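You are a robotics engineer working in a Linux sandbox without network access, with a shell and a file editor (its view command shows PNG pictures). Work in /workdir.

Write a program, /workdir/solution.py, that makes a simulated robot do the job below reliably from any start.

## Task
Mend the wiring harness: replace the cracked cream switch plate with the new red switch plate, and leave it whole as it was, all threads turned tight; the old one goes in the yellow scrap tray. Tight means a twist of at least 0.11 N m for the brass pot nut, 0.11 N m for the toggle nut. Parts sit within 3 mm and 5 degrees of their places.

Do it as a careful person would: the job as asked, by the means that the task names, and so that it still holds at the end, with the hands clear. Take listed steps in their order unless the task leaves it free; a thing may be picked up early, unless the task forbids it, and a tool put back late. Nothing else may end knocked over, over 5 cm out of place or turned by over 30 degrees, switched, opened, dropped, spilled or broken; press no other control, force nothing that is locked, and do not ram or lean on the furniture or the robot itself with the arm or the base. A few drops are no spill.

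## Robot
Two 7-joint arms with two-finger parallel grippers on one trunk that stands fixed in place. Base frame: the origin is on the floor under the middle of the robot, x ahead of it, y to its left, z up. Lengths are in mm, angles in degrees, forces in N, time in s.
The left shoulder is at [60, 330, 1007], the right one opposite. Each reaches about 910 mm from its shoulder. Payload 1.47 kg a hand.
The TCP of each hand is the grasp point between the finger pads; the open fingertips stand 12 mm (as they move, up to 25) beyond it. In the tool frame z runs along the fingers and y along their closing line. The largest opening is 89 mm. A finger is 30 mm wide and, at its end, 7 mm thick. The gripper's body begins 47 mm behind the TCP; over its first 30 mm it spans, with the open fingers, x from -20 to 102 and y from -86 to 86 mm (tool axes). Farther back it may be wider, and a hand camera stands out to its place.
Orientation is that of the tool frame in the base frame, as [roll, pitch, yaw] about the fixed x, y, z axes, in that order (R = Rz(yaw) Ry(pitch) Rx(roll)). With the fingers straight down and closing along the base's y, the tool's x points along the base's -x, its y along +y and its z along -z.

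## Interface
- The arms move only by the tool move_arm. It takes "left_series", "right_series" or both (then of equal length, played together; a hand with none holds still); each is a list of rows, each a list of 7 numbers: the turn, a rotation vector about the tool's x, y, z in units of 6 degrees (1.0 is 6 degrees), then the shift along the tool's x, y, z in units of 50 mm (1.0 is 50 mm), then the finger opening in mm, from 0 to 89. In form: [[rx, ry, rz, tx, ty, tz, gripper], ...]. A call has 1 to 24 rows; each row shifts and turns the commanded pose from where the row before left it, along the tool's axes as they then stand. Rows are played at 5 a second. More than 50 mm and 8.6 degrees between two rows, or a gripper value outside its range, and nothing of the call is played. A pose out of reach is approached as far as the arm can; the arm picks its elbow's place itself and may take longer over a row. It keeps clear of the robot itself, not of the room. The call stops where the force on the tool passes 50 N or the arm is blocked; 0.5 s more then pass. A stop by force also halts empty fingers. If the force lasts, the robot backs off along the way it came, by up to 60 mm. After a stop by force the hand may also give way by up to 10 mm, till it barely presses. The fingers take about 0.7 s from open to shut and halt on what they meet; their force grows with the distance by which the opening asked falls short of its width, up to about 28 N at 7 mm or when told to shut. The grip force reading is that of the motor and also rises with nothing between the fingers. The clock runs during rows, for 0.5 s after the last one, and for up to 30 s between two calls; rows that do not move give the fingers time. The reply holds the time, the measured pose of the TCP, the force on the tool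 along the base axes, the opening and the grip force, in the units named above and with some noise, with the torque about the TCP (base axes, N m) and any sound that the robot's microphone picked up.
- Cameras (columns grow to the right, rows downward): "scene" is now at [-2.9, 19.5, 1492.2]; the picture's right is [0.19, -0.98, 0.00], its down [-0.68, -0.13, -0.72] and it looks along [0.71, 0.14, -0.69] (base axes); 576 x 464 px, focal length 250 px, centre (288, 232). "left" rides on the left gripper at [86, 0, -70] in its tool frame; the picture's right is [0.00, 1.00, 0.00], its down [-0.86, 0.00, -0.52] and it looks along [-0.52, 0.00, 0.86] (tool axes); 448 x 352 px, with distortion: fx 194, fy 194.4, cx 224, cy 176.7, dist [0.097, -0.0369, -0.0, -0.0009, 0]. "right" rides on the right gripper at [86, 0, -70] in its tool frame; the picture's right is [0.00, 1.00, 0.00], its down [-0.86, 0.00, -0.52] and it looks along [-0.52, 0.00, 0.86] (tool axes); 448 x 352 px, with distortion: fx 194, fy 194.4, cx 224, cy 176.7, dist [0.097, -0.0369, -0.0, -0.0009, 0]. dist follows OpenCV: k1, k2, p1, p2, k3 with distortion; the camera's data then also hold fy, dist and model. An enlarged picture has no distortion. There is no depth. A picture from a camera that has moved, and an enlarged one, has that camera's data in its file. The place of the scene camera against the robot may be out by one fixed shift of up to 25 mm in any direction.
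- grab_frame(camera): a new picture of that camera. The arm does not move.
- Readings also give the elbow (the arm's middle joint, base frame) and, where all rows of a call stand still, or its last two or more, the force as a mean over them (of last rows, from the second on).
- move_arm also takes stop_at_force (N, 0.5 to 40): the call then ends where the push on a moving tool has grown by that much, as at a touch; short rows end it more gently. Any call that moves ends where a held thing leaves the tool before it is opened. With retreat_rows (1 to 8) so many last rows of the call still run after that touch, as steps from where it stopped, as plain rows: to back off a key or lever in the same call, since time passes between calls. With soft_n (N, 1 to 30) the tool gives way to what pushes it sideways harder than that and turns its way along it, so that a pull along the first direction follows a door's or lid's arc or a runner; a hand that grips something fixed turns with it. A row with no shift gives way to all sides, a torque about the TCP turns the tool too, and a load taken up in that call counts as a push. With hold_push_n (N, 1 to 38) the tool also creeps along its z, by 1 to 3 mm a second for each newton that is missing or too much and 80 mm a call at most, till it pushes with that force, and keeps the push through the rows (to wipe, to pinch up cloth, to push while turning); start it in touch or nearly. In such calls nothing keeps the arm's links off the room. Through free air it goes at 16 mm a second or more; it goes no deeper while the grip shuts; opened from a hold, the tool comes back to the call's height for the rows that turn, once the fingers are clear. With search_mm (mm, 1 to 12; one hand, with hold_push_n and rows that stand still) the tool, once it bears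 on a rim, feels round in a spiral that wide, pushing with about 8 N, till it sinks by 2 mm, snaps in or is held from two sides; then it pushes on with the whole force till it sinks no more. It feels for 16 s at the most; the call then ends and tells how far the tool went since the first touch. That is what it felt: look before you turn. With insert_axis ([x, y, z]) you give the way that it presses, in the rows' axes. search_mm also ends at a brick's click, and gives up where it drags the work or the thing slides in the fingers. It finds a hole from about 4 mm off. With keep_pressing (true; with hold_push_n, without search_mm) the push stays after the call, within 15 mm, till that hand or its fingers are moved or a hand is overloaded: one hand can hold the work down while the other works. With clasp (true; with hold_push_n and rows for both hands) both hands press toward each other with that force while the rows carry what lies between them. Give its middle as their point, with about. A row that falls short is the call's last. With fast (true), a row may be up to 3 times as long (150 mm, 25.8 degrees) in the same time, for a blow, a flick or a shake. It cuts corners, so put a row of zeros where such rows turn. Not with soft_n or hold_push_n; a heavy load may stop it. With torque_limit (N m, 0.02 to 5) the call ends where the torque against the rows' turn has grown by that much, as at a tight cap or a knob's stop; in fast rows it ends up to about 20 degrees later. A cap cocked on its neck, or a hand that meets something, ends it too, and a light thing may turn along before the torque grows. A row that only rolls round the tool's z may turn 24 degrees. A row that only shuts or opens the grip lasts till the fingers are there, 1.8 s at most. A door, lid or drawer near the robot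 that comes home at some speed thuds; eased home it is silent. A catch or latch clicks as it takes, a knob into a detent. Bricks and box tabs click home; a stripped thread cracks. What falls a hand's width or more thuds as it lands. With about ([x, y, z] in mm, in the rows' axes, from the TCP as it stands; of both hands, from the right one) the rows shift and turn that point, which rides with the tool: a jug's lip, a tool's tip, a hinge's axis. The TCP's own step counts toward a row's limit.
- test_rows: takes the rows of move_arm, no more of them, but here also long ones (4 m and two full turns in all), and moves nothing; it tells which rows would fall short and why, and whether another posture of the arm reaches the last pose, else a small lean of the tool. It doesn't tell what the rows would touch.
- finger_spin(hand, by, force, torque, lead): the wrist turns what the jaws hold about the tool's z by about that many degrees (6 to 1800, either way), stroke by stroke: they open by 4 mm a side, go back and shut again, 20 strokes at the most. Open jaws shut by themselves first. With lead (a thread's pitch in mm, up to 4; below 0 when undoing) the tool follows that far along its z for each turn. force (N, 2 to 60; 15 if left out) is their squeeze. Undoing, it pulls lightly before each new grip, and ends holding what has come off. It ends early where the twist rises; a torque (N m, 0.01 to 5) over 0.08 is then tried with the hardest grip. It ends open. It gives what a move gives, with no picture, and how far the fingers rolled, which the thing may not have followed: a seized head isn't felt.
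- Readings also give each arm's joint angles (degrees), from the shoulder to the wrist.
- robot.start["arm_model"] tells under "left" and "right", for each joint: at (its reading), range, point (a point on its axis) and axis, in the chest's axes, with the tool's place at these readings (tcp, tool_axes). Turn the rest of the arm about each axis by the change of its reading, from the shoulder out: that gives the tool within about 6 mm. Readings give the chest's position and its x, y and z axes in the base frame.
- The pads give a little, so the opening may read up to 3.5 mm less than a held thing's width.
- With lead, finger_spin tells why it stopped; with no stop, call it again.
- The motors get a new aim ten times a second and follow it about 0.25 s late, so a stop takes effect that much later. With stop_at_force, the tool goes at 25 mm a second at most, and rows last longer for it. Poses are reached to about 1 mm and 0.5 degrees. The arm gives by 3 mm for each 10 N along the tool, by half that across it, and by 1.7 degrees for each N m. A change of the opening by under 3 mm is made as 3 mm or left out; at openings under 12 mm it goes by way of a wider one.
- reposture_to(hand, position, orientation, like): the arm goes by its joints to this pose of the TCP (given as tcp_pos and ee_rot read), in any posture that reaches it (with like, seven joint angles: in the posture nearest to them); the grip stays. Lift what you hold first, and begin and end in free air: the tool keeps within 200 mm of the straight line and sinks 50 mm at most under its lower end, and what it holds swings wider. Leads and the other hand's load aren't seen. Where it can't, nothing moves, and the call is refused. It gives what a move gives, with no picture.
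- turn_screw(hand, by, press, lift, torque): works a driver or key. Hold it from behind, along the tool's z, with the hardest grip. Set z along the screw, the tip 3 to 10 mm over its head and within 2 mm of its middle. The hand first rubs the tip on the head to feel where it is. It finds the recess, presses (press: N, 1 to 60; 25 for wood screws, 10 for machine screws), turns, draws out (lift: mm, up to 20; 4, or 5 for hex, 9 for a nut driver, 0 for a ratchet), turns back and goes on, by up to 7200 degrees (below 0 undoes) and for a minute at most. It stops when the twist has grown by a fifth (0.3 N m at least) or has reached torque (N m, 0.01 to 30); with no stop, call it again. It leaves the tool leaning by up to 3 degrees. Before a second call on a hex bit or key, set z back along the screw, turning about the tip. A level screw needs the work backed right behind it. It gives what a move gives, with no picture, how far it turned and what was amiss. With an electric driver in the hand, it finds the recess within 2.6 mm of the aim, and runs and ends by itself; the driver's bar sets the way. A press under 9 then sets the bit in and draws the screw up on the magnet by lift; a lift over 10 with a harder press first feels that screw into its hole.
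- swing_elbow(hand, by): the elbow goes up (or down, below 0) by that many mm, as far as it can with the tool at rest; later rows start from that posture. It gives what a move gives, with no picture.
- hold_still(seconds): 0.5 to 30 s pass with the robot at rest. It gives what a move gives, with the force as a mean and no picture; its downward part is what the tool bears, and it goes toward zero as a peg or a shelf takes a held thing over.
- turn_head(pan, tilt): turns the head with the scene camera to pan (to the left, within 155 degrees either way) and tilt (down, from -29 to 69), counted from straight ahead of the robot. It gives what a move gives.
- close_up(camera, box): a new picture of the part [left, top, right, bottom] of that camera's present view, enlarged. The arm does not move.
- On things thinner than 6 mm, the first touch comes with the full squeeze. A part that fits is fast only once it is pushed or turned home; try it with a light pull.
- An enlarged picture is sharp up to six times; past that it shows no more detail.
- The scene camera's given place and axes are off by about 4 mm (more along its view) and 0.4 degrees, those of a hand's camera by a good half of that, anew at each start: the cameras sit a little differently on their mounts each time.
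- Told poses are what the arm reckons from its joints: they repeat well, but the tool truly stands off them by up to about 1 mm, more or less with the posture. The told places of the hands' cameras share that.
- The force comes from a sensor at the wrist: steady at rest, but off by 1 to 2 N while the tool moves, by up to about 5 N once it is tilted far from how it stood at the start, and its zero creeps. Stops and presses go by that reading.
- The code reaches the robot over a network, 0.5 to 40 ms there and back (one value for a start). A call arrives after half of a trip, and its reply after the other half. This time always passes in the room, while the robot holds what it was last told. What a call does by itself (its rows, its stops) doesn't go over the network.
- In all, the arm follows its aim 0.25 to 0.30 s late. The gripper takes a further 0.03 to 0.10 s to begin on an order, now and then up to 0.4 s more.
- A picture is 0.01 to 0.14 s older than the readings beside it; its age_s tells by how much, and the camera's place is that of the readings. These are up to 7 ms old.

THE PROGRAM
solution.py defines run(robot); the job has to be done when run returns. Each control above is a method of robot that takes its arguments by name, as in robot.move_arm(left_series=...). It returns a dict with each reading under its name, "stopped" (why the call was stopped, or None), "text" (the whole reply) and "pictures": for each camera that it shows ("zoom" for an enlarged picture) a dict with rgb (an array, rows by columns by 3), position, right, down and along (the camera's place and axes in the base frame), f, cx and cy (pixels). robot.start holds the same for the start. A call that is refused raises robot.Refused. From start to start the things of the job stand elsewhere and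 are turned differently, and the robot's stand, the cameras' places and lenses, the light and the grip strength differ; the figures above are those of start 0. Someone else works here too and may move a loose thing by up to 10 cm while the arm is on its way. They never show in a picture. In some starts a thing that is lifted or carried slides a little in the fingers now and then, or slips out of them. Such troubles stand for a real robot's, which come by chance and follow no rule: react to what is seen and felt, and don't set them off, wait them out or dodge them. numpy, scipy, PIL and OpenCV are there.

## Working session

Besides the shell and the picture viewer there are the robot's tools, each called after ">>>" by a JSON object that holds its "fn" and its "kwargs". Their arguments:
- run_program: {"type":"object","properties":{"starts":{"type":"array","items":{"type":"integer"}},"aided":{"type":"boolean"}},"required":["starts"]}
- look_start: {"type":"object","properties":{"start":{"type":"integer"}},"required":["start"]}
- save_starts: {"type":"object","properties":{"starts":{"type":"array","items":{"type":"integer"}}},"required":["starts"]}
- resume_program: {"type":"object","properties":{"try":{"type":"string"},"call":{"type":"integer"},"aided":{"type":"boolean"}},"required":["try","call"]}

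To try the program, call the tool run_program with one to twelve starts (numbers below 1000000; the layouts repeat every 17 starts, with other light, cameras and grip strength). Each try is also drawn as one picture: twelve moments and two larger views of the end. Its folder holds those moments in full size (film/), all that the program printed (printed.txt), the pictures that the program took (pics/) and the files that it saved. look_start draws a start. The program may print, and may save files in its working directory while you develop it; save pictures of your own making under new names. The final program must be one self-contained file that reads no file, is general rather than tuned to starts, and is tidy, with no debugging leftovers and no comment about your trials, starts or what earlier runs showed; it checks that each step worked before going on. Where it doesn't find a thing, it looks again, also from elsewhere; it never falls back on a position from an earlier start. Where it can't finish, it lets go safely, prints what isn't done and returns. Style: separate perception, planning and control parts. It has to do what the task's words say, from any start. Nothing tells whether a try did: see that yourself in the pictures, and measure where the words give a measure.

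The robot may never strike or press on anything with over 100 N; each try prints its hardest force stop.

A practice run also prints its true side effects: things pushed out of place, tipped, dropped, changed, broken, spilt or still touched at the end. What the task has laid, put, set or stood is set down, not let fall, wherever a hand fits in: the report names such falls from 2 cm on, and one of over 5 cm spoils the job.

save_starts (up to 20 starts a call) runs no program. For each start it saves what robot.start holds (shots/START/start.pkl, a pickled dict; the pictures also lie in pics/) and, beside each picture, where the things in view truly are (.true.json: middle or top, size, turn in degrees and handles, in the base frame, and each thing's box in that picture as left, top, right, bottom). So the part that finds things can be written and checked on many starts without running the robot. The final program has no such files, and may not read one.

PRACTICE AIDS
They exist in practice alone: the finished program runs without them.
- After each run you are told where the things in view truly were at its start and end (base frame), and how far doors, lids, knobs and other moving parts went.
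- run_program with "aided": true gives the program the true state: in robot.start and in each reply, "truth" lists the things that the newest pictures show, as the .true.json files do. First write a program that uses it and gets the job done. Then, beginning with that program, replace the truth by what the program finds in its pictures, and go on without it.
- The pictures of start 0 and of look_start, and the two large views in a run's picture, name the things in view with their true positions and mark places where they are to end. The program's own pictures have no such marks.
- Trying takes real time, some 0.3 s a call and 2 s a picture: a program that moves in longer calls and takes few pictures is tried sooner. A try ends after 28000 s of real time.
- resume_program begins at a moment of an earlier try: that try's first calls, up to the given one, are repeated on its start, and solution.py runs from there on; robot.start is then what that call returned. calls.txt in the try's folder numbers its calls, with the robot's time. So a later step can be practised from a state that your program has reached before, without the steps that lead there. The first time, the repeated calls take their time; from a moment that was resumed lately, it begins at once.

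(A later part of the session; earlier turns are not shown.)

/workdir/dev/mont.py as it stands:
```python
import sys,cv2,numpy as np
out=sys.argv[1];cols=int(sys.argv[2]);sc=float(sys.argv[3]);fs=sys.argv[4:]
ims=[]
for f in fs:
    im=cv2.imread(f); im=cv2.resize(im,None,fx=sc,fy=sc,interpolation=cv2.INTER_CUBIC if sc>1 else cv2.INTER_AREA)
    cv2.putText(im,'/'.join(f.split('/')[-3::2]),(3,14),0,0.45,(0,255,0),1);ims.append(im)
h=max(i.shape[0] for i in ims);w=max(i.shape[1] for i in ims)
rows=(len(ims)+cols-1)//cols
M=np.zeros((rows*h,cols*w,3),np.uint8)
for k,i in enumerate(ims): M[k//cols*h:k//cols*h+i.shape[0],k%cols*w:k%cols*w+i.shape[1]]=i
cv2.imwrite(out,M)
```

```bash
cd /workdir; R=runs/004_start0; grep -E '^go|allow|angles' $R/printed.txt | cut -c1-220; python3 dev/mont.py pics/m.png 4 1.1 $R/pics/*zoom.png
```

```text
go [ 300.  330. 1200.] | t 1.4 [299.8, 330.2, 1199.9] [-179.8, 0.0, 179.9] F [0.0, 0.0, -0.2] T [0.0, 0.0, 0.0] op 88.9 0.0 stop None []
go [ 590.  -64. 1040.] | t 4.4 [590.6, -64.3, 1040.6] [179.8, 0.1, 90.0] F [-0.3, 0.1, 0.4] T [-0.03, -0.05, 0.01] op 40.3 0.1 stop None []
left_joint angles: [46.2, -43.9, -21.2, 109.7, -15.6, 111.5, -155.3]
right_joint angles: [51.6, 27.7, -35.6, 72.8, 15.6, 84.2, -72.4]
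right joints allow a turn about the tool's z of: [260.0, -110.0]
go [590. -64. 982.] | t 5.8 [588.9, -63.6, 981.4] [-180.0, 0.1, 90.0] F [-0.2, 0.2, -0.3] T [-0.02, -0.02, 0.01] op 34.6 0.1 stop None []
go [588.9 -63.6 981.4] | t 7.6 [589.4, -63.5, 981.9] [179.9, 0.1, 90.0] F [2.5, 0.6, -0.1] T [0.0, -0.05, 0.0] op 18.7 27.6 stop None []
go [589.4 -63.5 983.9] | t 8.8 [589.7, -63.6, 982.2] [-179.7, -0.2, 90.0] F [0.5, 0.1, -2.2] T [0.0, -0.03, -0.01] op 18.7 27.9 stop None []
go [589.4 -63.5 985.9] | t 9.9 [589.2, -63.4, 987.2] [-180.0, 0.2, 90.0] F [-0.3, 0.0, -0.4] T [0.01, -0.04, 0.0] op 18.7 27.9 stop None []
go [589.4 -63.5 987.9] | t 11.1 [589.1, -63.7, 988.1] [-179.9, -0.3, 90.0] F [-0.2, 0.0, -0.5] T [0.01, -0.03, 0.0] op 18.7 27.7 stop None []
go [589.4 -63.5 989.9] | t 12.3 [589.3, -63.5, 990.2] [180.0, 0.2, 90.0] F [-0.1, 0.3, -0.1] T [-0.04, -0.01, 0.0] op 18.7 27.9 stop None []
go [589.4 -63.5 991.9] | t 13.4 [589.7, -63.5, 991.8] [180.0, 0.2, 90.0] F [-0.7, 0.2, -0.1] T [-0.03, -0.03, 0.01] op 18.7 27.7 stop None []
go [589.4 -63.5 993.9] | t 14.6 [589.7, -63.4, 993.6] [-179.9, -0.3, 90.0] F [0.0, 0.0, -0.7] T [0.0, -0.01, 0.0] op 18.7 28.3 stop None []
go [589.4 -63.5 995.9] | t 15.8 [589.4, -63.6, 996.0] [-180.0, 0.2, 90.0] F [0.0, -0.1, -0.2] T [0.0, -0.01, 0.0] op 18.7 27.4 stop None []
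go [589.4 -63.5 997.9] | t 16.9 [589.2, -63.7, 998.0] [-180.0, 0.2, 90.0] F [0.1, 0.0, -0.3] T [-0.01, 0.01, 0.0] op 18.7 28.2 stop None []
go [589.4 -63.5 999.9] | t 18.1 [589.3, -63.6, 999.9] [179.6, -0.4, 90.0] F [-0.4, 0.2, -0.6] T [-0.02, -0.06, 0.0] op 18.7 28.3 stop None []
go [ 589.4  -63.5 1001.9] | t 19.3 [589.1, -63.6, 1002.1] [-179.8, 0.2, 90.0] F [-0.2, -0.2, -0.5] T [0.03, -0.03, 0.0] op 18.7 27.4 stop None []
go [ 589.4  -63.5 1026.9] | t 20.1 [588.7, -63.9, 1026.0] [179.9, -0.3, 90.0] F [0.0, 0.0, -0.3] T [-0.01, -0.02, 0.0] op 18.7 27.6 stop None []
go [ 589.4  -63.5 1026.9] | t 20.9 [590.7, -63.1, 1028.0] [-179.8, 0.3, 90.0] F [-0.2, 0.1, -0.2] T [-0.01, -0.02, 0.0] op 18.7 27.6 stop None []
go [ 727.  -210.  1026.9] | t 22.7 [715.7, -198.6, 1026.1] [179.8, -0.3, 90.0] F [-0.2, 0.2, -0.2] T [-0.02, -0.02, 0.01] op 18.7 28.3 stop None []
go [ 727. -210.  950.] | t 23.9 [726.5, -210.5, 948.9] [-179.8, 0.2, 90.0] F [-0.2, 0.2, -0.7] T [-0.04, -0.04, 0.01] op 18.7 27.5 stop None []
go [ 727. -210.  925.] | t 25.4 [726.6, -211.1, 934.8] [179.9, 0.1, 89.9] F [-0.1, -0.3, 0.2] T [0.04, 0.01, 0.01] op 18.7 27.8 stop stopped in row 1 (right hand): the force on the tool changed by as much as was asked; t
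go [ 726.6 -211.1  934.8] | t 26.8 [726.7, -211.2, 934.9] [179.9, 0.1, 89.9] F [0.1, -0.1, 0.2] T [0.01, 0.02, 0.01] op 33.8 0.0 stop None []
go [ 726.7 -211.2  964.9] | t 28.4 [727.1, -210.3, 964.3] [179.9, 0.1, 89.9] F [-0.3, 0.1, 0.1] T [-0.01, -0.05, 0.0] op 33.8 0.1 stop None []
go [ 727. -210. 1030.] | t 29.7 [726.0, -210.5, 1008.2] [179.7, 0.2, 90.2] F [-0.1, 0.3, 0.1] T [-0.04, -0.02, 0.01] op 33.8 0.0 stop None []
go [ 590.  -34. 1010.] | t 32.5 [590.5, -34.1, 1011.2] [179.9, -0.3, 89.7] F [-0.1, 0.3, -0.3] T [-0.05, -0.03, 0.01] op 88.9 0.2 stop None []
go [ 560.  -64. 1010.] | t 35.5 [560.2, -64.2, 1009.5] [179.9, -0.1, -179.7] F [-0.2, 0.0, 0.0] T [0.0, -0.02, 0.01] op 88.9 0.0 stop None []
go [ 530.  -64. 1000.] | t 37.3 [529.8, -63.9, 1000.5] [-179.9, 39.9, 180.0] F [-0.5, 0.4, -1.2] T [-0.04, -0.17, -0.02] op 88.9 0.1 stop None []
```

View /workdir/pics/m.png

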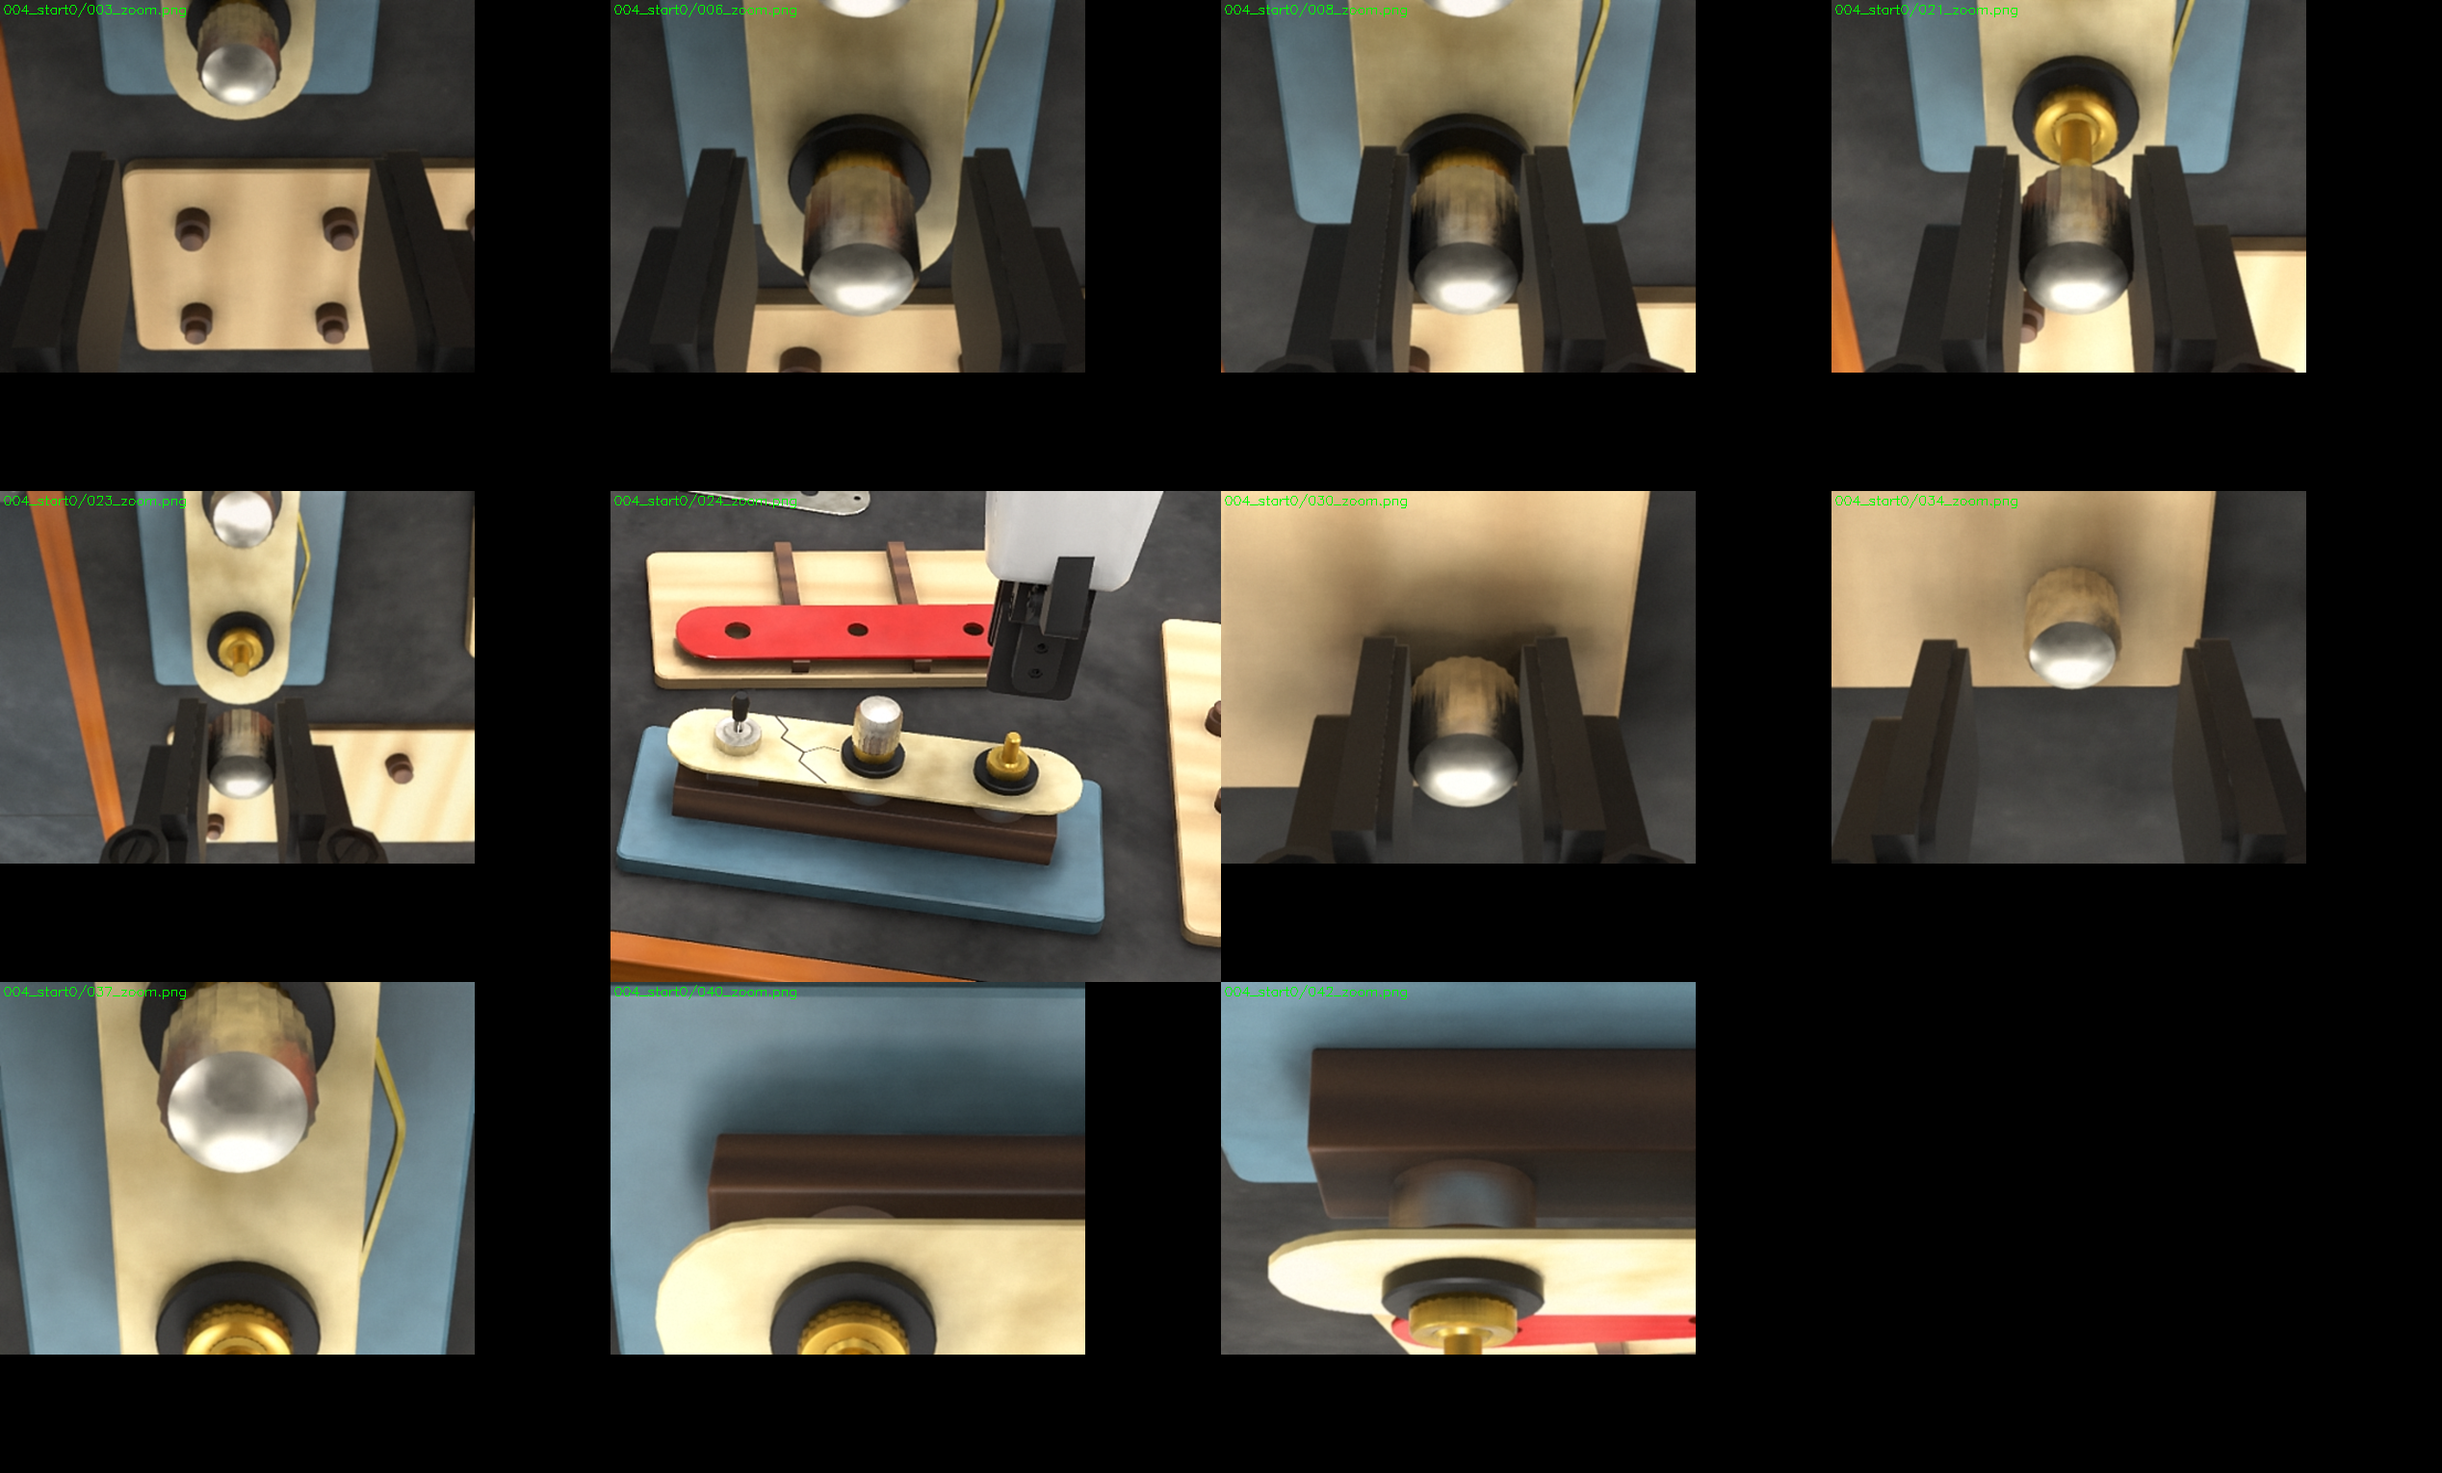

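```bash
cd /workdir; cat > dev/base.py <<'E'
import numpy as np, cv2, math, pickle, json
from scipy.spatial.transform import Rotation as Rot
np.set_printoptions(precision=2,suppress=True,linewidth=200)
def rpy(a): return Rot.from_euler('xyz',a,degrees=True).as_matrix()
def down(yaw=0.0,tilt=0.0):
    return Rot.from_euler('z',yaw,degrees=True).as_matrix()@Rot.from_euler('y',tilt,degrees=True).as_matrix()@np.diag([-1.,1,-1])
class Arm:
    def __init__(s,robot,side):
        s.r=robot;s.side=side;s.take(robot.start);s.g=s.last[side+'_opening'] if s.last[side+'_finger_force']<5 else 0;s.sync()
    def take(s,r):
        s.last=r;s.p=np.array(r[s.side+'_tcp_pos'],float);s.R=rpy(r[s.side+'_ee_rot']);return r
    def sync(s): s.cp=s.p.copy();s.cR=s.R.copy()
    def rows(s,p,R,g,step=45,n=None,rs=8):
        p0,R0=s.cp,s.cR
        rv=Rot.from_matrix(R0.T@R).as_rotvec()
        n=n or max(1,math.ceil(np.linalg.norm(p-p0)/step),math.ceil(np.degrees(np.linalg.norm(rv))/rs))
        out=[];Rk=R0
        for k in range(n):
            out.append(list(np.degrees(rv)/n/6)+list(Rk.T@(p-p0)/n/50)+[g])
            Rk=Rk@Rot.from_rotvec(rv/n).as_matrix()
        return [[float(v) for v in r] for r in out]
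    def go(s,p=None,R=None,g=None,step=45,n=None,still=0,**kw):
        p=s.cp if p is None else np.array(p,float);R=s.cR if R is None else R
        if g is not None:s.g=g
        rows=s.rows(p,R,min(89,s.g),step,n)+[[0]*6+[min(89,s.g)]]*still
        while rows:
            r=s.take(s.r.move_arm(**{s.side+'_series':rows[:24]},**kw));rows=rows[24:]
            if r['stopped']:break
        s.cp,s.cR=p.copy(),R.copy()
        s.show('go %s'%np.round(p,1))
        if r['stopped'] or 'hold_push_n' in kw or 'soft_n' in kw: s.sync()
        s.extra()
        return r
    def extra(s):
        for ln in s.last['text'].split('\n'):
            if not ln.startswith(('clock','left_','right_','chest','head pan','left joints','right joints')): print('     >>',ln)
    def call(s,name,**kw):
        r=s.take(getattr(s.r,name)(**kw));s.show(name+str(kw));s.extra();return r
    def show(s,t=''):
        r=s.last;h=s.side
        print(t,'| t',r['clock'],r[h+'_tcp_pos'],r[h+'_ee_rot'],'F',r[h+'_force'],'T',r[h+'_wrist_torque'],'op',r[h+'_opening'],r[h+'_finger_force'],'STOP' if r['stopped'] else '')
def thing(r,name):
    return [t for t in r['truth'] if t['name']==name]
def tip(w):
    s=35.465-(88.9-w)/2
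    return 12+math.sqrt(55**2-s*s)-42.04
def zoom(robot,cam,box=(164,160,284,254)): return robot.close_up(camera=cam,box=list(box))
def tr(r,names=('knob','nut','washer','switch plate','holder')):
    print('    TRUTH',[(t['name'].split()[-2][:3]+t['name'].split()[-1],t['centre'],t['yaw'],t['tilt']) for t in r.get('truth',[]) if any(n in t['name'] for n in names)])
E
cat > dev/e3.py <<'E'
def run(robot):
    H=np.array([590,-10,943.])
    a=Arm(robot,'right')
    K=np.array([H[0],H[1]-54,0])
    a.go(K+[-60,0,1030],down(-40))
    a.go(K+[0,0,1010],down(-90),g=30)
    for k in range(3): a.call('hold_still',seconds=0.5)
    for d in ([.3,0,0],[.6,0,0],[.6,.3,0],[.6,.6,0],[0,0,0],[0,0,-.3],[0,0,-5],[5,0,0],[0,0,0]):
        a.go(K+[0,0,1010]+d)
        a.call('hold_still',seconds=0.5)
    a.go(K+[0,0,980],g=24,still=2)
    a.go(K+[0,0,965],stop_at_force=2,step=1)
    a.call('hold_still',seconds=0.5)
    a.sync()
    a.go(a.cp+[0,0,1],still=2)
    r=zoom(robot,'right');tr(r)
    a.go(g=0,still=3)
    r=zoom(robot,'right');tr(r)
    for k in range(6):
        r=a.call('finger_spin',hand='right',by=-180,force=30,lead=-1)
        r=zoom(robot,'right');tr(r)
E
cat dev/base.py dev/e3.py > solution.py; tail -3 runs/004_start0/calls.txt
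```

```text
34 35.5 s close_up
35 37.3 s move_arm
36 37.3 s close_up
```

>>> {"fn": "resume_program", "kwargs": {"try": "004_start0", "call": 36, "aided": true}}

```text
start 0: the program ran to its end; ended at 211 s after 42 calls; force stops 0; side effects: none; picture: runs/005_start0/film.png
truly, at the start (base frame, mm): new red switch plate middle [706.0, 0.0, 916.0], turned -79.0 degrees; black dress washer middle [590.0, -10.0, 946.0], turned -90.0 degrees; black dress washer middle [590.0, -64.0, 946.0], turned -90.0 degrees; dome knob middle [590.0, -10.0, 964.0], turned -90.0 degrees; dome knob middle [590.0, -64.0, 964.0], turned -90.0 degrees; toggle nut middle [590.0, 46.0, 947.0], turned -90.0 degrees; cracked cream switch plate middle [590.0, -10.0, 943.0], turned -90.0 degrees; scrap top [636.0, 183.0, 904.0], turned -88.0 degrees; yellow scrap tray middle [636.0, 183.0, 912.0], turned -88.0 degrees; harness holder middle [590.0, -10.0, 935.0], turned -90.0 degrees; peg board middle [652.0, -188.0, 910.0], turned -90.0 degrees
truly, at the end (base frame, mm): new red switch plate middle [706.0, 0.0, 916.0], turned -79.0 degrees; black dress washer middle [589.0, -10.0, 946.0], turned -90.0 degrees; black dress washer middle [589.0, -64.0, 946.0], turned -90.0 degrees; brass pot nut middle [589.0, -10.0, 951.0], turned -90.0 degrees; dome knob middle [589.0, -10.0, 964.0], turned -90.0 degrees; brass pot nut middle [589.0, -64.0, 953.0], turned -128.0 degrees; dome knob middle [727.0, -212.0, 917.0], turned -90.0 degrees; toggle nut middle [590.0, 46.0, 947.0], turned -90.0 degrees; cracked cream switch plate middle [589.0, -10.0, 943.0], turned -90.0 degrees; scrap top [636.0, 183.0, 904.0], turned -88.0 degrees; harness holder middle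 [589.0, -10.0, 935.0], turned -90.0 degrees; peg board middle [652.0, -188.0, 910.0], turned -90.0 degrees; plate rest middle [732.0, 5.0, 907.0], turned -79.0 degrees; yellow scrap tray middle [636.0, 183.0, 912.0], turned -88.0 degrees; dull control plate middle [840.0, 80.0, 901.0], turned -95.0 degrees; water beaker middle [900.0, -120.0, 960.0], turned -90.0 degrees
truly, parts that move: cleaner lid turns from 0 (shut) to 105 (open) degrees: -0 at the start, -0 to -0 on the way, -0 at the end; buffing wheel turns from 0 (shut) to 360 (open) degrees: 0 at the start, 0 to 0 on the way, 0 at the end
 -180.0
     >> strokes: 3
    TRUTH [('swiplate', [706.0, 0.0, 916.0], -79.0, 0), ('drewasher', [589.0, -10.0, 946.0], -90.0, 0), ('drewasher', [589.0, -64.0, 946.0], -90.0, 0), ('domknob', [589.0, -10.0, 964.0], -90.0, 0), ('potnut', [589.0, -64.0, 952.0], 53.0, 0), ('domknob', [727.0, -212.0, 917.0], -90.0, 0), ('tognut', [590.0, 46.0, 947.0], -90.0, 0), ('swiplate', [589.0, -10.0, 943.0], -90.0, 0), ('harholder', [589.0, -10.0, 935.0], -90.0, 0)]
finger_spin{'hand': 'right', 'by': -180, 'force': 30, 'lead': -1} | t 165.7 [589.9, -64.3, 977.0] [-179.7, 0.6, 30.3] F [-0.3, 0.2, 0.1] T [-0.03, -0.05, 0.0] op 24.8 0.1 
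     >> fingers rolled: -180.0
     >> strokes: 3
    TRUTH [('swiplate', [706.0, 0.0, 916.0], -79.0, 0), ('drewasher', [589.0, -10.0, 946.0], -90.0, 0), ('drewasher', [589.0, -64.0, 946.0], -90.0, 0), ('domknob', [589.0, -10.0, 964.0], -90.0, 0), ('potnut', [589.0, -64.0, 952.0], -127.0, 0), ('domknob', [727.0, -212.0, 917.0], -90.0, 0), ('tognut', [590.0, 46.0, 947.0], -90.0, 0), ('swiplate', [589.0, -10.0, 943.0], -90.0, 0), ('harholder', [589.0, -10.0, 935.0], -90.0, 0)]
finger_spin{'hand': 'right', 'by': -180, 'force': 30, 'lead': -1} | t 187.8 [589.4, -64.5, 977.5] [-179.7, 0.3, 30.4] F [-0.1, 0.2, 0.1] T [-0.03, -0.02, 0.01] op 24.8 0.0 
     >> fingers rolled: -180.0
     >> strokes: 3
    TRUTH [('swiplate', [706.0, 0.0, 916.0], -79.0, 0), ('drewasher', [589.0, -10.0, 946.0], -90.0, 0), ('drewasher', [589.0, -64.0, 946.0], -90.0, 0), ('potnut', [589.0, -10.0, 951.0], -90.0, 0), ('domknob', [589.0, -10.0, 964.0], -90.0, 0), ('potnut', [589.0, -64.0, 953.0], 53.0, 0), ('domknob', [727.0, -212.0, 917.0], -90.0, 0), ('tognut', [590.0, 46.0, 947.0], -90.0, 0), ('swiplate', [589.0, -10.0, 943.0], -90.0, 0), ('harholder', [589.0, -10.0, 935.0], -90.0, 0)]
finger_spin{'hand': 'right', 'by': -180, 'force': 30, 'lead': -1} | t 210.5 [589.3, -64.5, 978.0] [-179.7, 0.1, 30.2] F [0.1, 0.4, 0.1] T [-0.05, 0.02, -0.01] op 24.8 0.0 
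     >> fingers rolled: -180.0
     >> strokes: 3
    TRUTH [('swiplate', [706.0, 0.0, 916.0], -79.0, 0), ('drewasher', [589.0, -10.0, 946.0], -90.0, 0), ('drewasher', [589.0, -64.0, 946.0], -90.0, 0), ('potnut', [589.0, -10.0, 951.0], -90.0, 0), ('domknob', [589.0, -10.0, 964.0], -90.0, 0), ('potnut', [589.0, -64.0, 953.0], -128.0, 0), ('domknob', [727.0, -212.0, 917.0], -90.0, 0), ('tognut', [590.0, 46.0, 947.0], -90.0, 0), ('swiplate', [589.0, -10.0, 943.0], -90.0, 0), ('harholder', [589.0, -10.0, 935.0], -90.0, 0)]
```

```bash
cd /workdir; R=runs/005_start0; grep -v TRUTH $R/printed.txt | cut -c1-200; grep TRUTH $R/printed.txt | grep -o "('potnut', \[5..\.., -64[^)]*)"; python3 dev/mont.py pics/m.png 4 1.0 $R/pics/*zoom.png
```

```text
go [ 530.  -64. 1030.] | t 39.3 [530.3, -63.7, 1029.6] [-179.9, 0.2, 139.9] F [0.0, 0.2, -0.4] T [-0.03, 0.0, 0.01] op 88.9 0.1 
go [ 590.  -64. 1010.] | t 41.2 [590.7, -64.3, 1009.8] [-179.8, 0.2, 90.0] F [-0.1, 0.1, -0.2] T [-0.02, -0.02, 0.0] op 29.5 0.1 
hold_still{'seconds': 0.5} | t 42.3 [590.7, -64.3, 1009.4] [-179.8, 0.2, 90.1] F [-0.2, 0.0, -0.1] T [-0.01, -0.02, 0.0] op 29.5 0.1 
hold_still{'seconds': 0.5} | t 43.3 [590.7, -64.3, 1009.3] [-179.8, 0.2, 90.1] F [-0.1, -0.1, -0.1] T [0.02, -0.01, -0.01] op 29.5 0.0 
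hold_still{'seconds': 0.5} | t 44.3 [590.7, -64.2, 1009.4] [-179.8, 0.2, 90.1] F [-0.2, 0.1, -0.1] T [-0.02, -0.02, 0.0] op 29.5 0.1 
go [ 590.3  -64.  1010. ] | t 45.1 [590.7, -64.2, 1009.4] [-179.8, 0.2, 90.1] F [-0.1, 0.2, -0.4] T [-0.03, -0.01, 0.0] op 29.5 0.1 
hold_still{'seconds': 0.5} | t 46.1 [590.7, -64.3, 1009.4] [-179.8, 0.2, 90.1] F [-0.1, 0.0, -0.2] T [-0.02, -0.01, 0.0] op 29.5 0.1 
go [ 590.6  -64.  1010. ] | t 46.9 [590.7, -64.2, 1009.3] [-179.8, 0.2, 90.1] F [-0.1, 0.1, -0.3] T [-0.02, 0.0, 0.0] op 29.5 0.1 
hold_still{'seconds': 0.5} | t 47.9 [590.7, -64.2, 1009.3] [-179.8, 0.2, 90.1] F [0.0, 0.2, -0.2] T [-0.04, 0.01, 0.0] op 29.5 0.1 
go [ 590.6  -63.7 1010. ] | t 48.7 [590.7, -64.2, 1009.3] [-179.8, 0.2, 90.1] F [0.0, -0.1, -0.1] T [0.01, 0.01, 0.0] op 29.5 0.0 
hold_still{'seconds': 0.5} | t 49.7 [590.7, -64.2, 1009.4] [-179.8, 0.2, 90.1] F [-0.1, 0.0, -0.2] T [-0.01, 0.0, 0.0] op 29.5 0.0 
go [ 590.6  -63.4 1010. ] | t 50.5 [590.7, -64.3, 1009.4] [-179.8, 0.2, 90.1] F [-0.1, 0.0, -0.3] T [-0.01, -0.01, 0.0] op 29.5 0.1 
hold_still{'seconds': 0.5} | t 51.5 [590.7, -64.2, 1009.4] [-179.8, 0.2, 90.1] F [0.0, 0.1, -0.3] T [-0.02, 0.0, 0.0] op 29.5 0.1 
go [ 590.  -64. 1010.] | t 52.2 [590.7, -64.3, 1009.4] [-179.8, 0.2, 90.1] F [0.0, 0.1, -0.2] T [-0.02, 0.01, 0.0] op 29.5 0.0 
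hold_still{'seconds': 0.5} | t 53.3 [590.7, -64.3, 1009.4] [-179.8, 0.2, 90.1] F [-0.2, 0.1, -0.4] T [-0.03, -0.02, 0.0] op 29.5 0.0 
go [ 590.   -64.  1009.7] | t 54.0 [590.7, -64.2, 1009.4] [-179.8, 0.2, 90.1] F [0.1, 0.0, -0.3] T [-0.01, 0.02, 0.0] op 29.5 0.0 
hold_still{'seconds': 0.5} | t 55.0 [590.7, -64.2, 1009.4] [-179.8, 0.2, 90.1] F [0.1, 0.2, -0.2] T [-0.04, 0.02, 0.0] op 29.5 0.0 
go [ 590.  -64. 1005.] | t 55.8 [589.9, -64.3, 1005.3] [-179.9, 0.2, 90.2] F [-0.2, 0.2, 0.1] T [-0.03, -0.02, 0.01] op 29.5 0.1 
hold_still{'seconds': 0.5} | t 56.8 [590.2, -64.3, 1004.8] [-179.8, 0.2, 90.1] F [0.2, 0.0, 0.0] T [0.0, 0.03, 0.01] op 29.5 0.1 
go [ 595.  -64. 1010.] | t 57.6 [595.0, -64.5, 1009.6] [-179.8, 0.2, 90.1] F [-0.2, 0.2, 0.0] T [-0.04, -0.03, 0.01] op 29.5 0.1 
hold_still{'seconds': 0.5} | t 58.6 [594.8, -64.4, 1009.5] [-179.8, 0.2, 90.1] F [-0.2, 0.3, 0.0] T [-0.06, -0.04, 0.01] op 29.5 0.1 
go [ 590.  -64. 1010.] | t 59.4 [590.7, -63.8, 1009.7] [-179.8, 0.2, 90.2] F [-0.3, 0.2, -0.2] T [-0.02, -0.05, 0.0] op 29.5 0.0 
hold_still{'seconds': 0.5} | t 60.4 [590.9, -64.0, 1009.5] [-179.8, 0.2, 90.1] F [-0.3, 0.2, -0.5] T [-0.03, -0.04, 0.0] op 29.5 0.0 
go [590. -64. 980.] | t 61.6 [590.1, -64.0, 979.7] [-179.8, 0.2, 90.2] F [0.0, 0.1, -0.1] T [-0.02, 0.0, 0.01] op 23.8 0.1 
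go [590. -64. 965.] | t 64.0 [590.3, -64.0, 973.6] [-179.8, 0.2, 90.1] F [0.0, -0.1, 0.6] T [0.01, 0.03, 0.01] op 23.8 0.1 STOP
     >> stopped in row 9 (right hand): the force on the tool changed by as much as was asked; the commanded pose now lies on the row's line, as far along as the tool got
hold_still{'seconds': 0.5} | t 65.0 [590.3, -64.0, 973.6] [-179.8, 0.2, 90.1] F [-0.2, 0.0, 0.2] T [-0.01, 0.01, 0.01] op 23.8 0.1 
go [590.3 -64.  974.6] | t 66.2 [590.2, -64.0, 974.6] [-179.8, 0.2, 90.1] F [0.2, 0.3, -0.1] T [-0.05, 0.03, 0.01] op 23.8 0.1 
go [590.3 -64.  974.6] | t 67.8 [589.6, -64.1, 974.5] [-179.7, 0.2, 90.2] F [-2.3, -0.5, 0.3] T [-0.02, 0.1, 0.01] op 16.9 27.6 
finger_spin{'hand': 'right', 'by': -180, 'force': 30, 'lead': -1} | t 98.3 [589.7, -64.4, 975.0] [-179.8, 0.6, 30.2] F [-0.1, 0.2, 0.0] T [-0.04, 0.0, 0.0] op 25.9 0.0 
     >> fingers rolled: -180.0
     >> strokes: 4
finger_spin{'hand': 'right', 'by': -180, 'force': 30, 'lead': -1} | t 120.8 [589.3, -64.4, 975.7] [-179.8, 0.6, 30.3] F [-0.2, 0.0, 0.0] T [0.0, -0.02, 0.01] op 24.8 0.1 
     >> fingers rolled: -180.0
     >> strokes: 3
finger_spin{'hand': 'right', 'by': -180, 'force': 30, 'lead': -1} | t 142.9 [589.3, -64.4, 976.1] [-179.8, 0.7, 30.4] F [0.0, 0.4, 0.1] T [-0.06, 0.01, 0.01] op 24.8 0.0 
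     >> fingers rolled: -180.0
     >> strokes: 3
finger_spin{'hand': 'right', 'by': -180, 'force': 30, 'lead': -1} | t 165.7 [589.9, -64.3, 977.0] [-179.7, 0.6, 30.3] F [-0.3, 0.2, 0.1] T [-0.03, -0.05, 0.0] op 24.8 0.1 
     >> fingers rolled: -180.0
     >> strokes: 3
finger_spin{'hand': 'right', 'by': -180, 'force': 30, 'lead': -1} | t 187.8 [589.4, -64.5, 977.5] [-179.7, 0.3, 30.4] F [-0.1, 0.2, 0.1] T [-0.03, -0.02, 0.01] op 24.8 0.0 
     >> fingers rolled: -180.0
     >> strokes: 3
finger_spin{'hand': 'right', 'by': -180, 'force': 30, 'lead': -1} | t 210.5 [589.3, -64.5, 978.0] [-179.7, 0.1, 30.2] F [0.1, 0.4, 0.1] T [-0.05, 0.02, -0.01] op 24.8 0.0 
     >> fingers rolled: -180.0
     >> strokes: 3
('potnut', [589.0, -64.0, 951.0], -90.0, 0)
('potnut', [589.0, -64.0, 951.0], -90.0, 0)
('potnut', [589.0, -64.0, 951.0], 53.0, 0)
('potnut', [589.0, -64.0, 952.0], -127.0, 0)
('potnut', [589.0, -64.0, 952.0], 53.0, 0)
('potnut', [589.0, -64.0, 952.0], -127.0, 0)
('potnut', [589.0, -64.0, 953.0], 53.0, 0)
('potnut', [589.0, -64.0, 953.0], -128.0, 0)
```

View /workdir/pics/m.png

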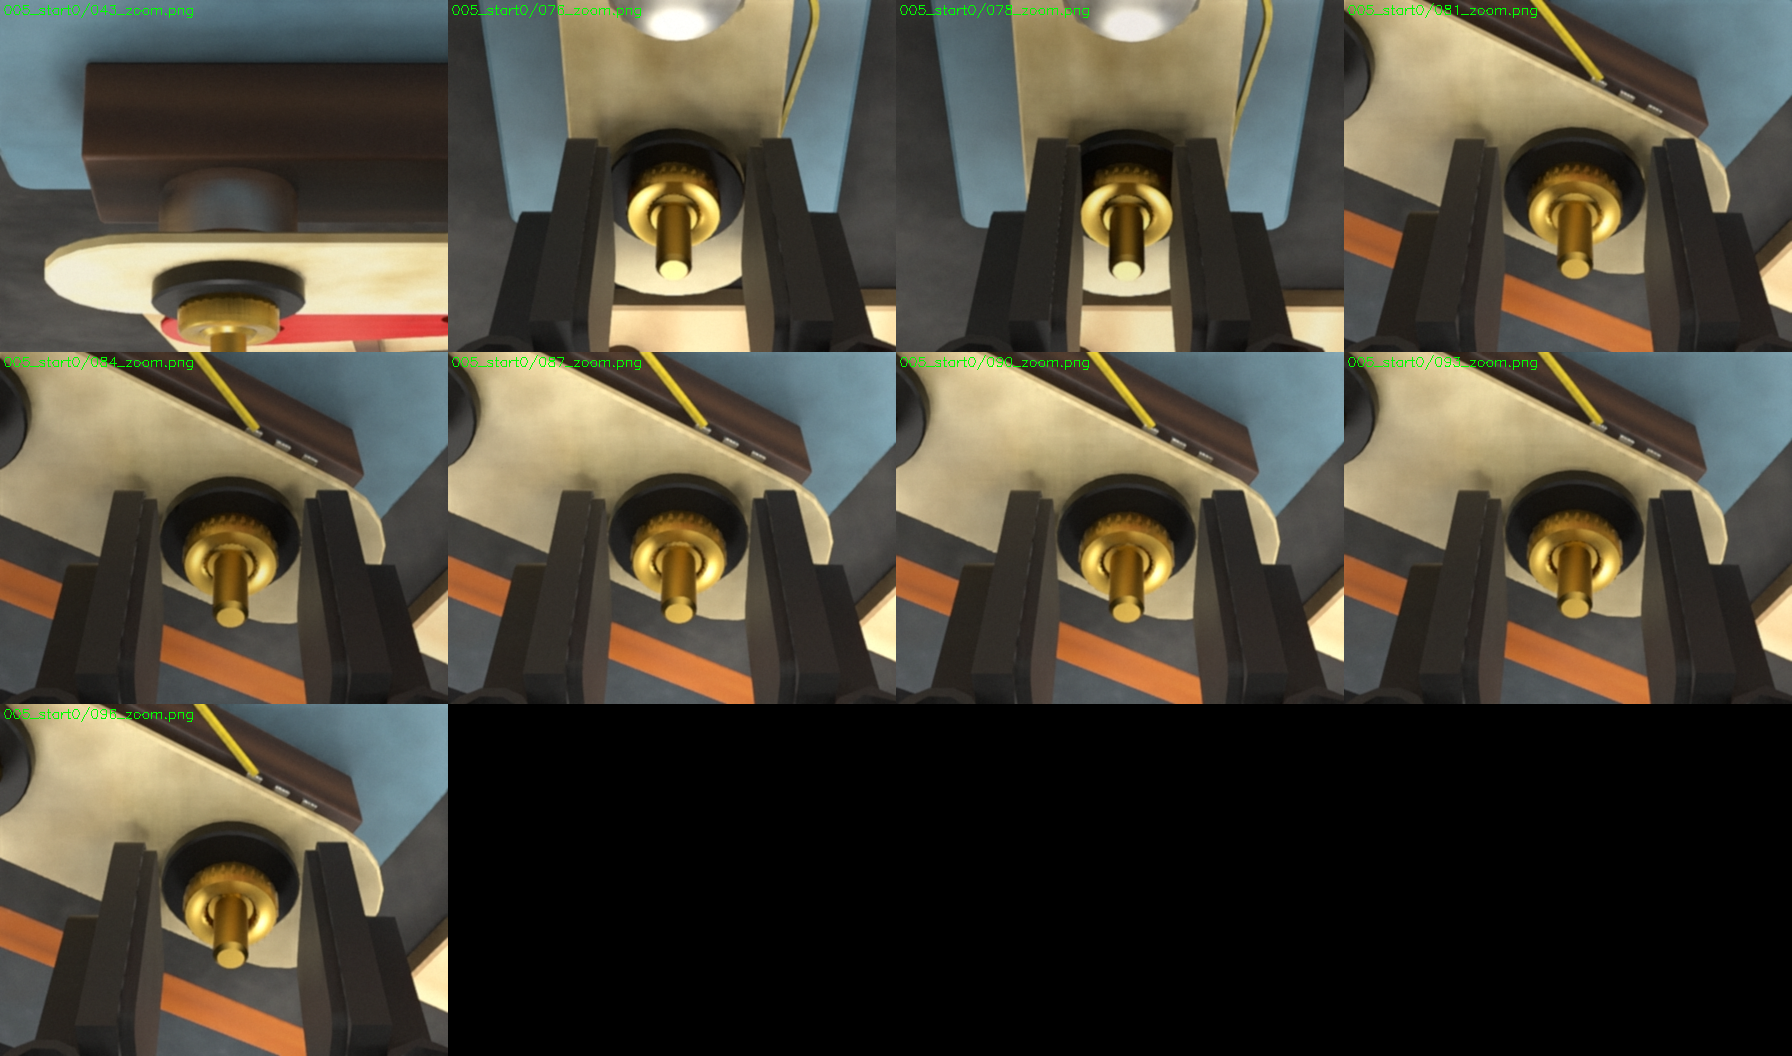

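```bash
cd /workdir; cat > dev/e4.py <<'E'
import time
def run(robot):
    H=np.array([590,-10,943.])
    a=Arm(robot,'right')
    K=np.array([H[0],H[1]-54,0])
    for k in range(6):
        t=time.time()
        r=a.call('finger_spin',hand='right',by=-360,force=30,lead=-0.8)
        print('real',time.time()-t,r['stopped'],r.keys())
        r=zoom(robot,'right');tr(r)
        if r['right_finger_force']>5: break
    a.sync();a.g=0
    a.go(a.cp+[0,0,5],still=2);r=zoom(robot,'right');tr(r)
    a.go(a.cp+[0,0,25],down(-90),still=2);r=zoom(robot,'right');tr(r)
    r=robot.close_up(camera='scene',box=[320,200,370,240])
    P=H+[62+30,-178-22,0];P[2]=0
    a.go(P+[0,0,a.cp[2]])
    a.go(P+[0,0,945])
    a.go(P+[0,0,925],stop_at_force=2,step=1)
    r=zoom(robot,'right');tr(r)
    a.go(a.cp+[0,0,1],g=28,still=2)
    a.go(a.cp+[0,0,30]);r=zoom(robot,'right');tr(r)
    a.go(P+[0,0,1005])
    a.go(K+[0,0,1005],g=36)
    a.go(K+[0,0,975])
    a.go(K+[0,0,965],stop_at_force=2,step=1)
    a.go(a.cp+[0,0,1.2],still=2)
    r=zoom(robot,'right');tr(r)
    a.go(g=0,still=2)
    r=zoom(robot,'right');tr(r)
    a.go(a.cp+[0,0,32],step=5,still=2)
    r=zoom(robot,'right');tr(r)
    r=robot.close_up(camera='scene',box=[320,200,370,240])
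E
cat dev/base.py dev/e4.py > solution.py; tail -3 runs/005_start0/calls.txt
```

```text
76 187.8 s close_up
77 210.5 s finger_spin
78 210.5 s close_up
```

>>> {"fn": "resume_program", "kwargs": {"try": "005_start0", "call": 78, "aided": true}}

```text
start 0: the program crashed; ended at 247 s after 2 calls; force stops 0; side effects: none; picture: runs/006_start0/film.png
truly, at the start (base frame, mm): new red switch plate middle [706.0, 0.0, 916.0], turned -79.0 degrees; black dress washer middle [590.0, -10.0, 946.0], turned -90.0 degrees; black dress washer middle [590.0, -64.0, 946.0], turned -90.0 degrees; dome knob middle [590.0, -10.0, 964.0], turned -90.0 degrees; dome knob middle [590.0, -64.0, 964.0], turned -90.0 degrees; toggle nut middle [590.0, 46.0, 947.0], turned -90.0 degrees; cracked cream switch plate middle [590.0, -10.0, 943.0], turned -90.0 degrees; scrap top [636.0, 183.0, 904.0], turned -88.0 degrees; yellow scrap tray middle [636.0, 183.0, 912.0], turned -88.0 degrees; harness holder middle [590.0, -10.0, 935.0], turned -90.0 degrees; peg board middle [652.0, -188.0, 910.0], turned -90.0 degrees
truly, at the end (base frame, mm): new red switch plate middle [706.0, 0.0, 916.0], turned -79.0 degrees; black dress washer middle [589.0, -10.0, 946.0], turned -90.0 degrees; black dress washer middle [589.0, -64.0, 946.0], turned -90.0 degrees; brass pot nut middle [589.0, -10.0, 951.0], turned -90.0 degrees; dome knob middle [589.0, -10.0, 964.0], turned -90.0 degrees; brass pot nut middle [589.0, -64.0, 954.0], turned -128.0 degrees; dome knob middle [727.0, -212.0, 917.0], turned -90.0 degrees; toggle nut middle [590.0, 46.0, 947.0], turned -90.0 degrees; cracked cream switch plate middle [589.0, -10.0, 943.0], turned -90.0 degrees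; scrap top [636.0, 183.0, 904.0], turned -88.0 degrees; harness holder middle [589.0, -10.0, 935.0], turned -90.0 degrees; peg board middle [652.0, -188.0, 910.0], turned -90.0 degrees; plate rest middle [732.0, 5.0, 907.0], turned -79.0 degrees; yellow scrap tray middle [636.0, 183.0, 912.0], turned -88.0 degrees; dull control plate middle [840.0, 80.0, 901.0], turned -95.0 degrees; old bridge plate middle [840.0, -300.0, 906.0], turned -78.0 degrees
finger_spin{'hand': 'right', 'by': -360, 'force': 30, 'lead': -0.8} | t 246.9 [589.4, -64.7, 978.8] [-179.6, -0.1, 30.4] F [-0.1, 0.3, 0.3] T [-0.03, -0.01, 0.01] op 24.8 0.0 
     >> fingers rolled: -360.0
     >> strokes: 4
real 41.12223243713379 None dict_keys(['stopped', 'text', 'clock', 'left_tcp_pos', 'left_ee_rot', 'left_force', 'left_mean force', 'left_wrist_torque', 'left_opening', 'left_finger_force', 'left_joint angles', 'left_elbow', 'right_tcp_pos', 'right_ee_rot', 'right_force', 'right_mean force', 'right_wrist_torque', 'right_opening', 'right_finger_force', 'right_joint angles', 'right_elbow', 'chest position', 'chest axes', 'head pan, tilt', 'fingers rolled', 'strokes', 'truth', 'pictures'])
    TRUTH [('swiplate', [706.0, 0.0, 916.0], -79.0, 0), ('drewasher', [589.0, -10.0, 946.0], -90.0, 0), ('drewasher', [589.0, -64.0, 946.0], -90.0, 0), ('potnut', [589.0, -10.0, 951.0], -90.0, 0), ('domknob', [589.0, -10.0, 964.0], -90.0, 0), ('potnut', [589.0, -64.0, 954.0], -128.0, 0), ('domknob', [727.0, -212.0, 917.0], -90.0, 0), ('tognut', [590.0, 46.0, 947.0], -90.0, 0), ('swiplate', [589.0, -10.0, 943.0], -90.0, 0), ('harholder', [589.0, -10.0, 935.0], -90.0, 0)]
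Traceback (most recent call last):
  File "solution.py", line 60, in run
    if r['right_finger_force']>5: break
       ~^^^^^^^^^^^^^^^^^^^^^^
KeyError: 'right_finger_force'
```

```bash
cd /workdir; R=$(ls -d runs/* | tail -1); grep -v TRUTH $R/printed.txt | cut -c1-300; grep TRUTH $R/printed.txt | grep -o "('potnut', \[5..\.., -6[^)]*)"; python3 dev/mont.py pics/m.png 4 1.0 $R/pics/*zoom.png
```

```text
finger_spin{'hand': 'right', 'by': -360, 'force': 30, 'lead': -0.8} | t 246.9 [589.4, -64.7, 978.8] [-179.6, -0.1, 30.4] F [-0.1, 0.3, 0.3] T [-0.03, -0.01, 0.01] op 24.8 0.0 
     >> fingers rolled: -360.0
     >> strokes: 4
real 41.12223243713379 None dict_keys(['stopped', 'text', 'clock', 'left_tcp_pos', 'left_ee_rot', 'left_force', 'left_mean force', 'left_wrist_torque', 'left_opening', 'left_finger_force', 'left_joint angles', 'left_elbow', 'right_tcp_pos', 'right_ee_rot', 'right_force', 'right_mean force', 'right_w
Traceback (most recent call last):
  File "solution.py", line 60, in run
    if r['right_finger_force']>5: break
       ~^^^^^^^^^^^^^^^^^^^^^^
KeyError: 'right_finger_force'
('potnut', [589.0, -64.0, 954.0], -128.0, 0)
```

```bash
cd /workdir; sed -i "s/if r\['right_finger_force'\]>5: break/if a.last['right_finger_force']>5: break/; s/,r.keys())/)/" dev/e4.py; cat dev/base.py dev/e4.py > solution.py
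```

```text
(no output)
```

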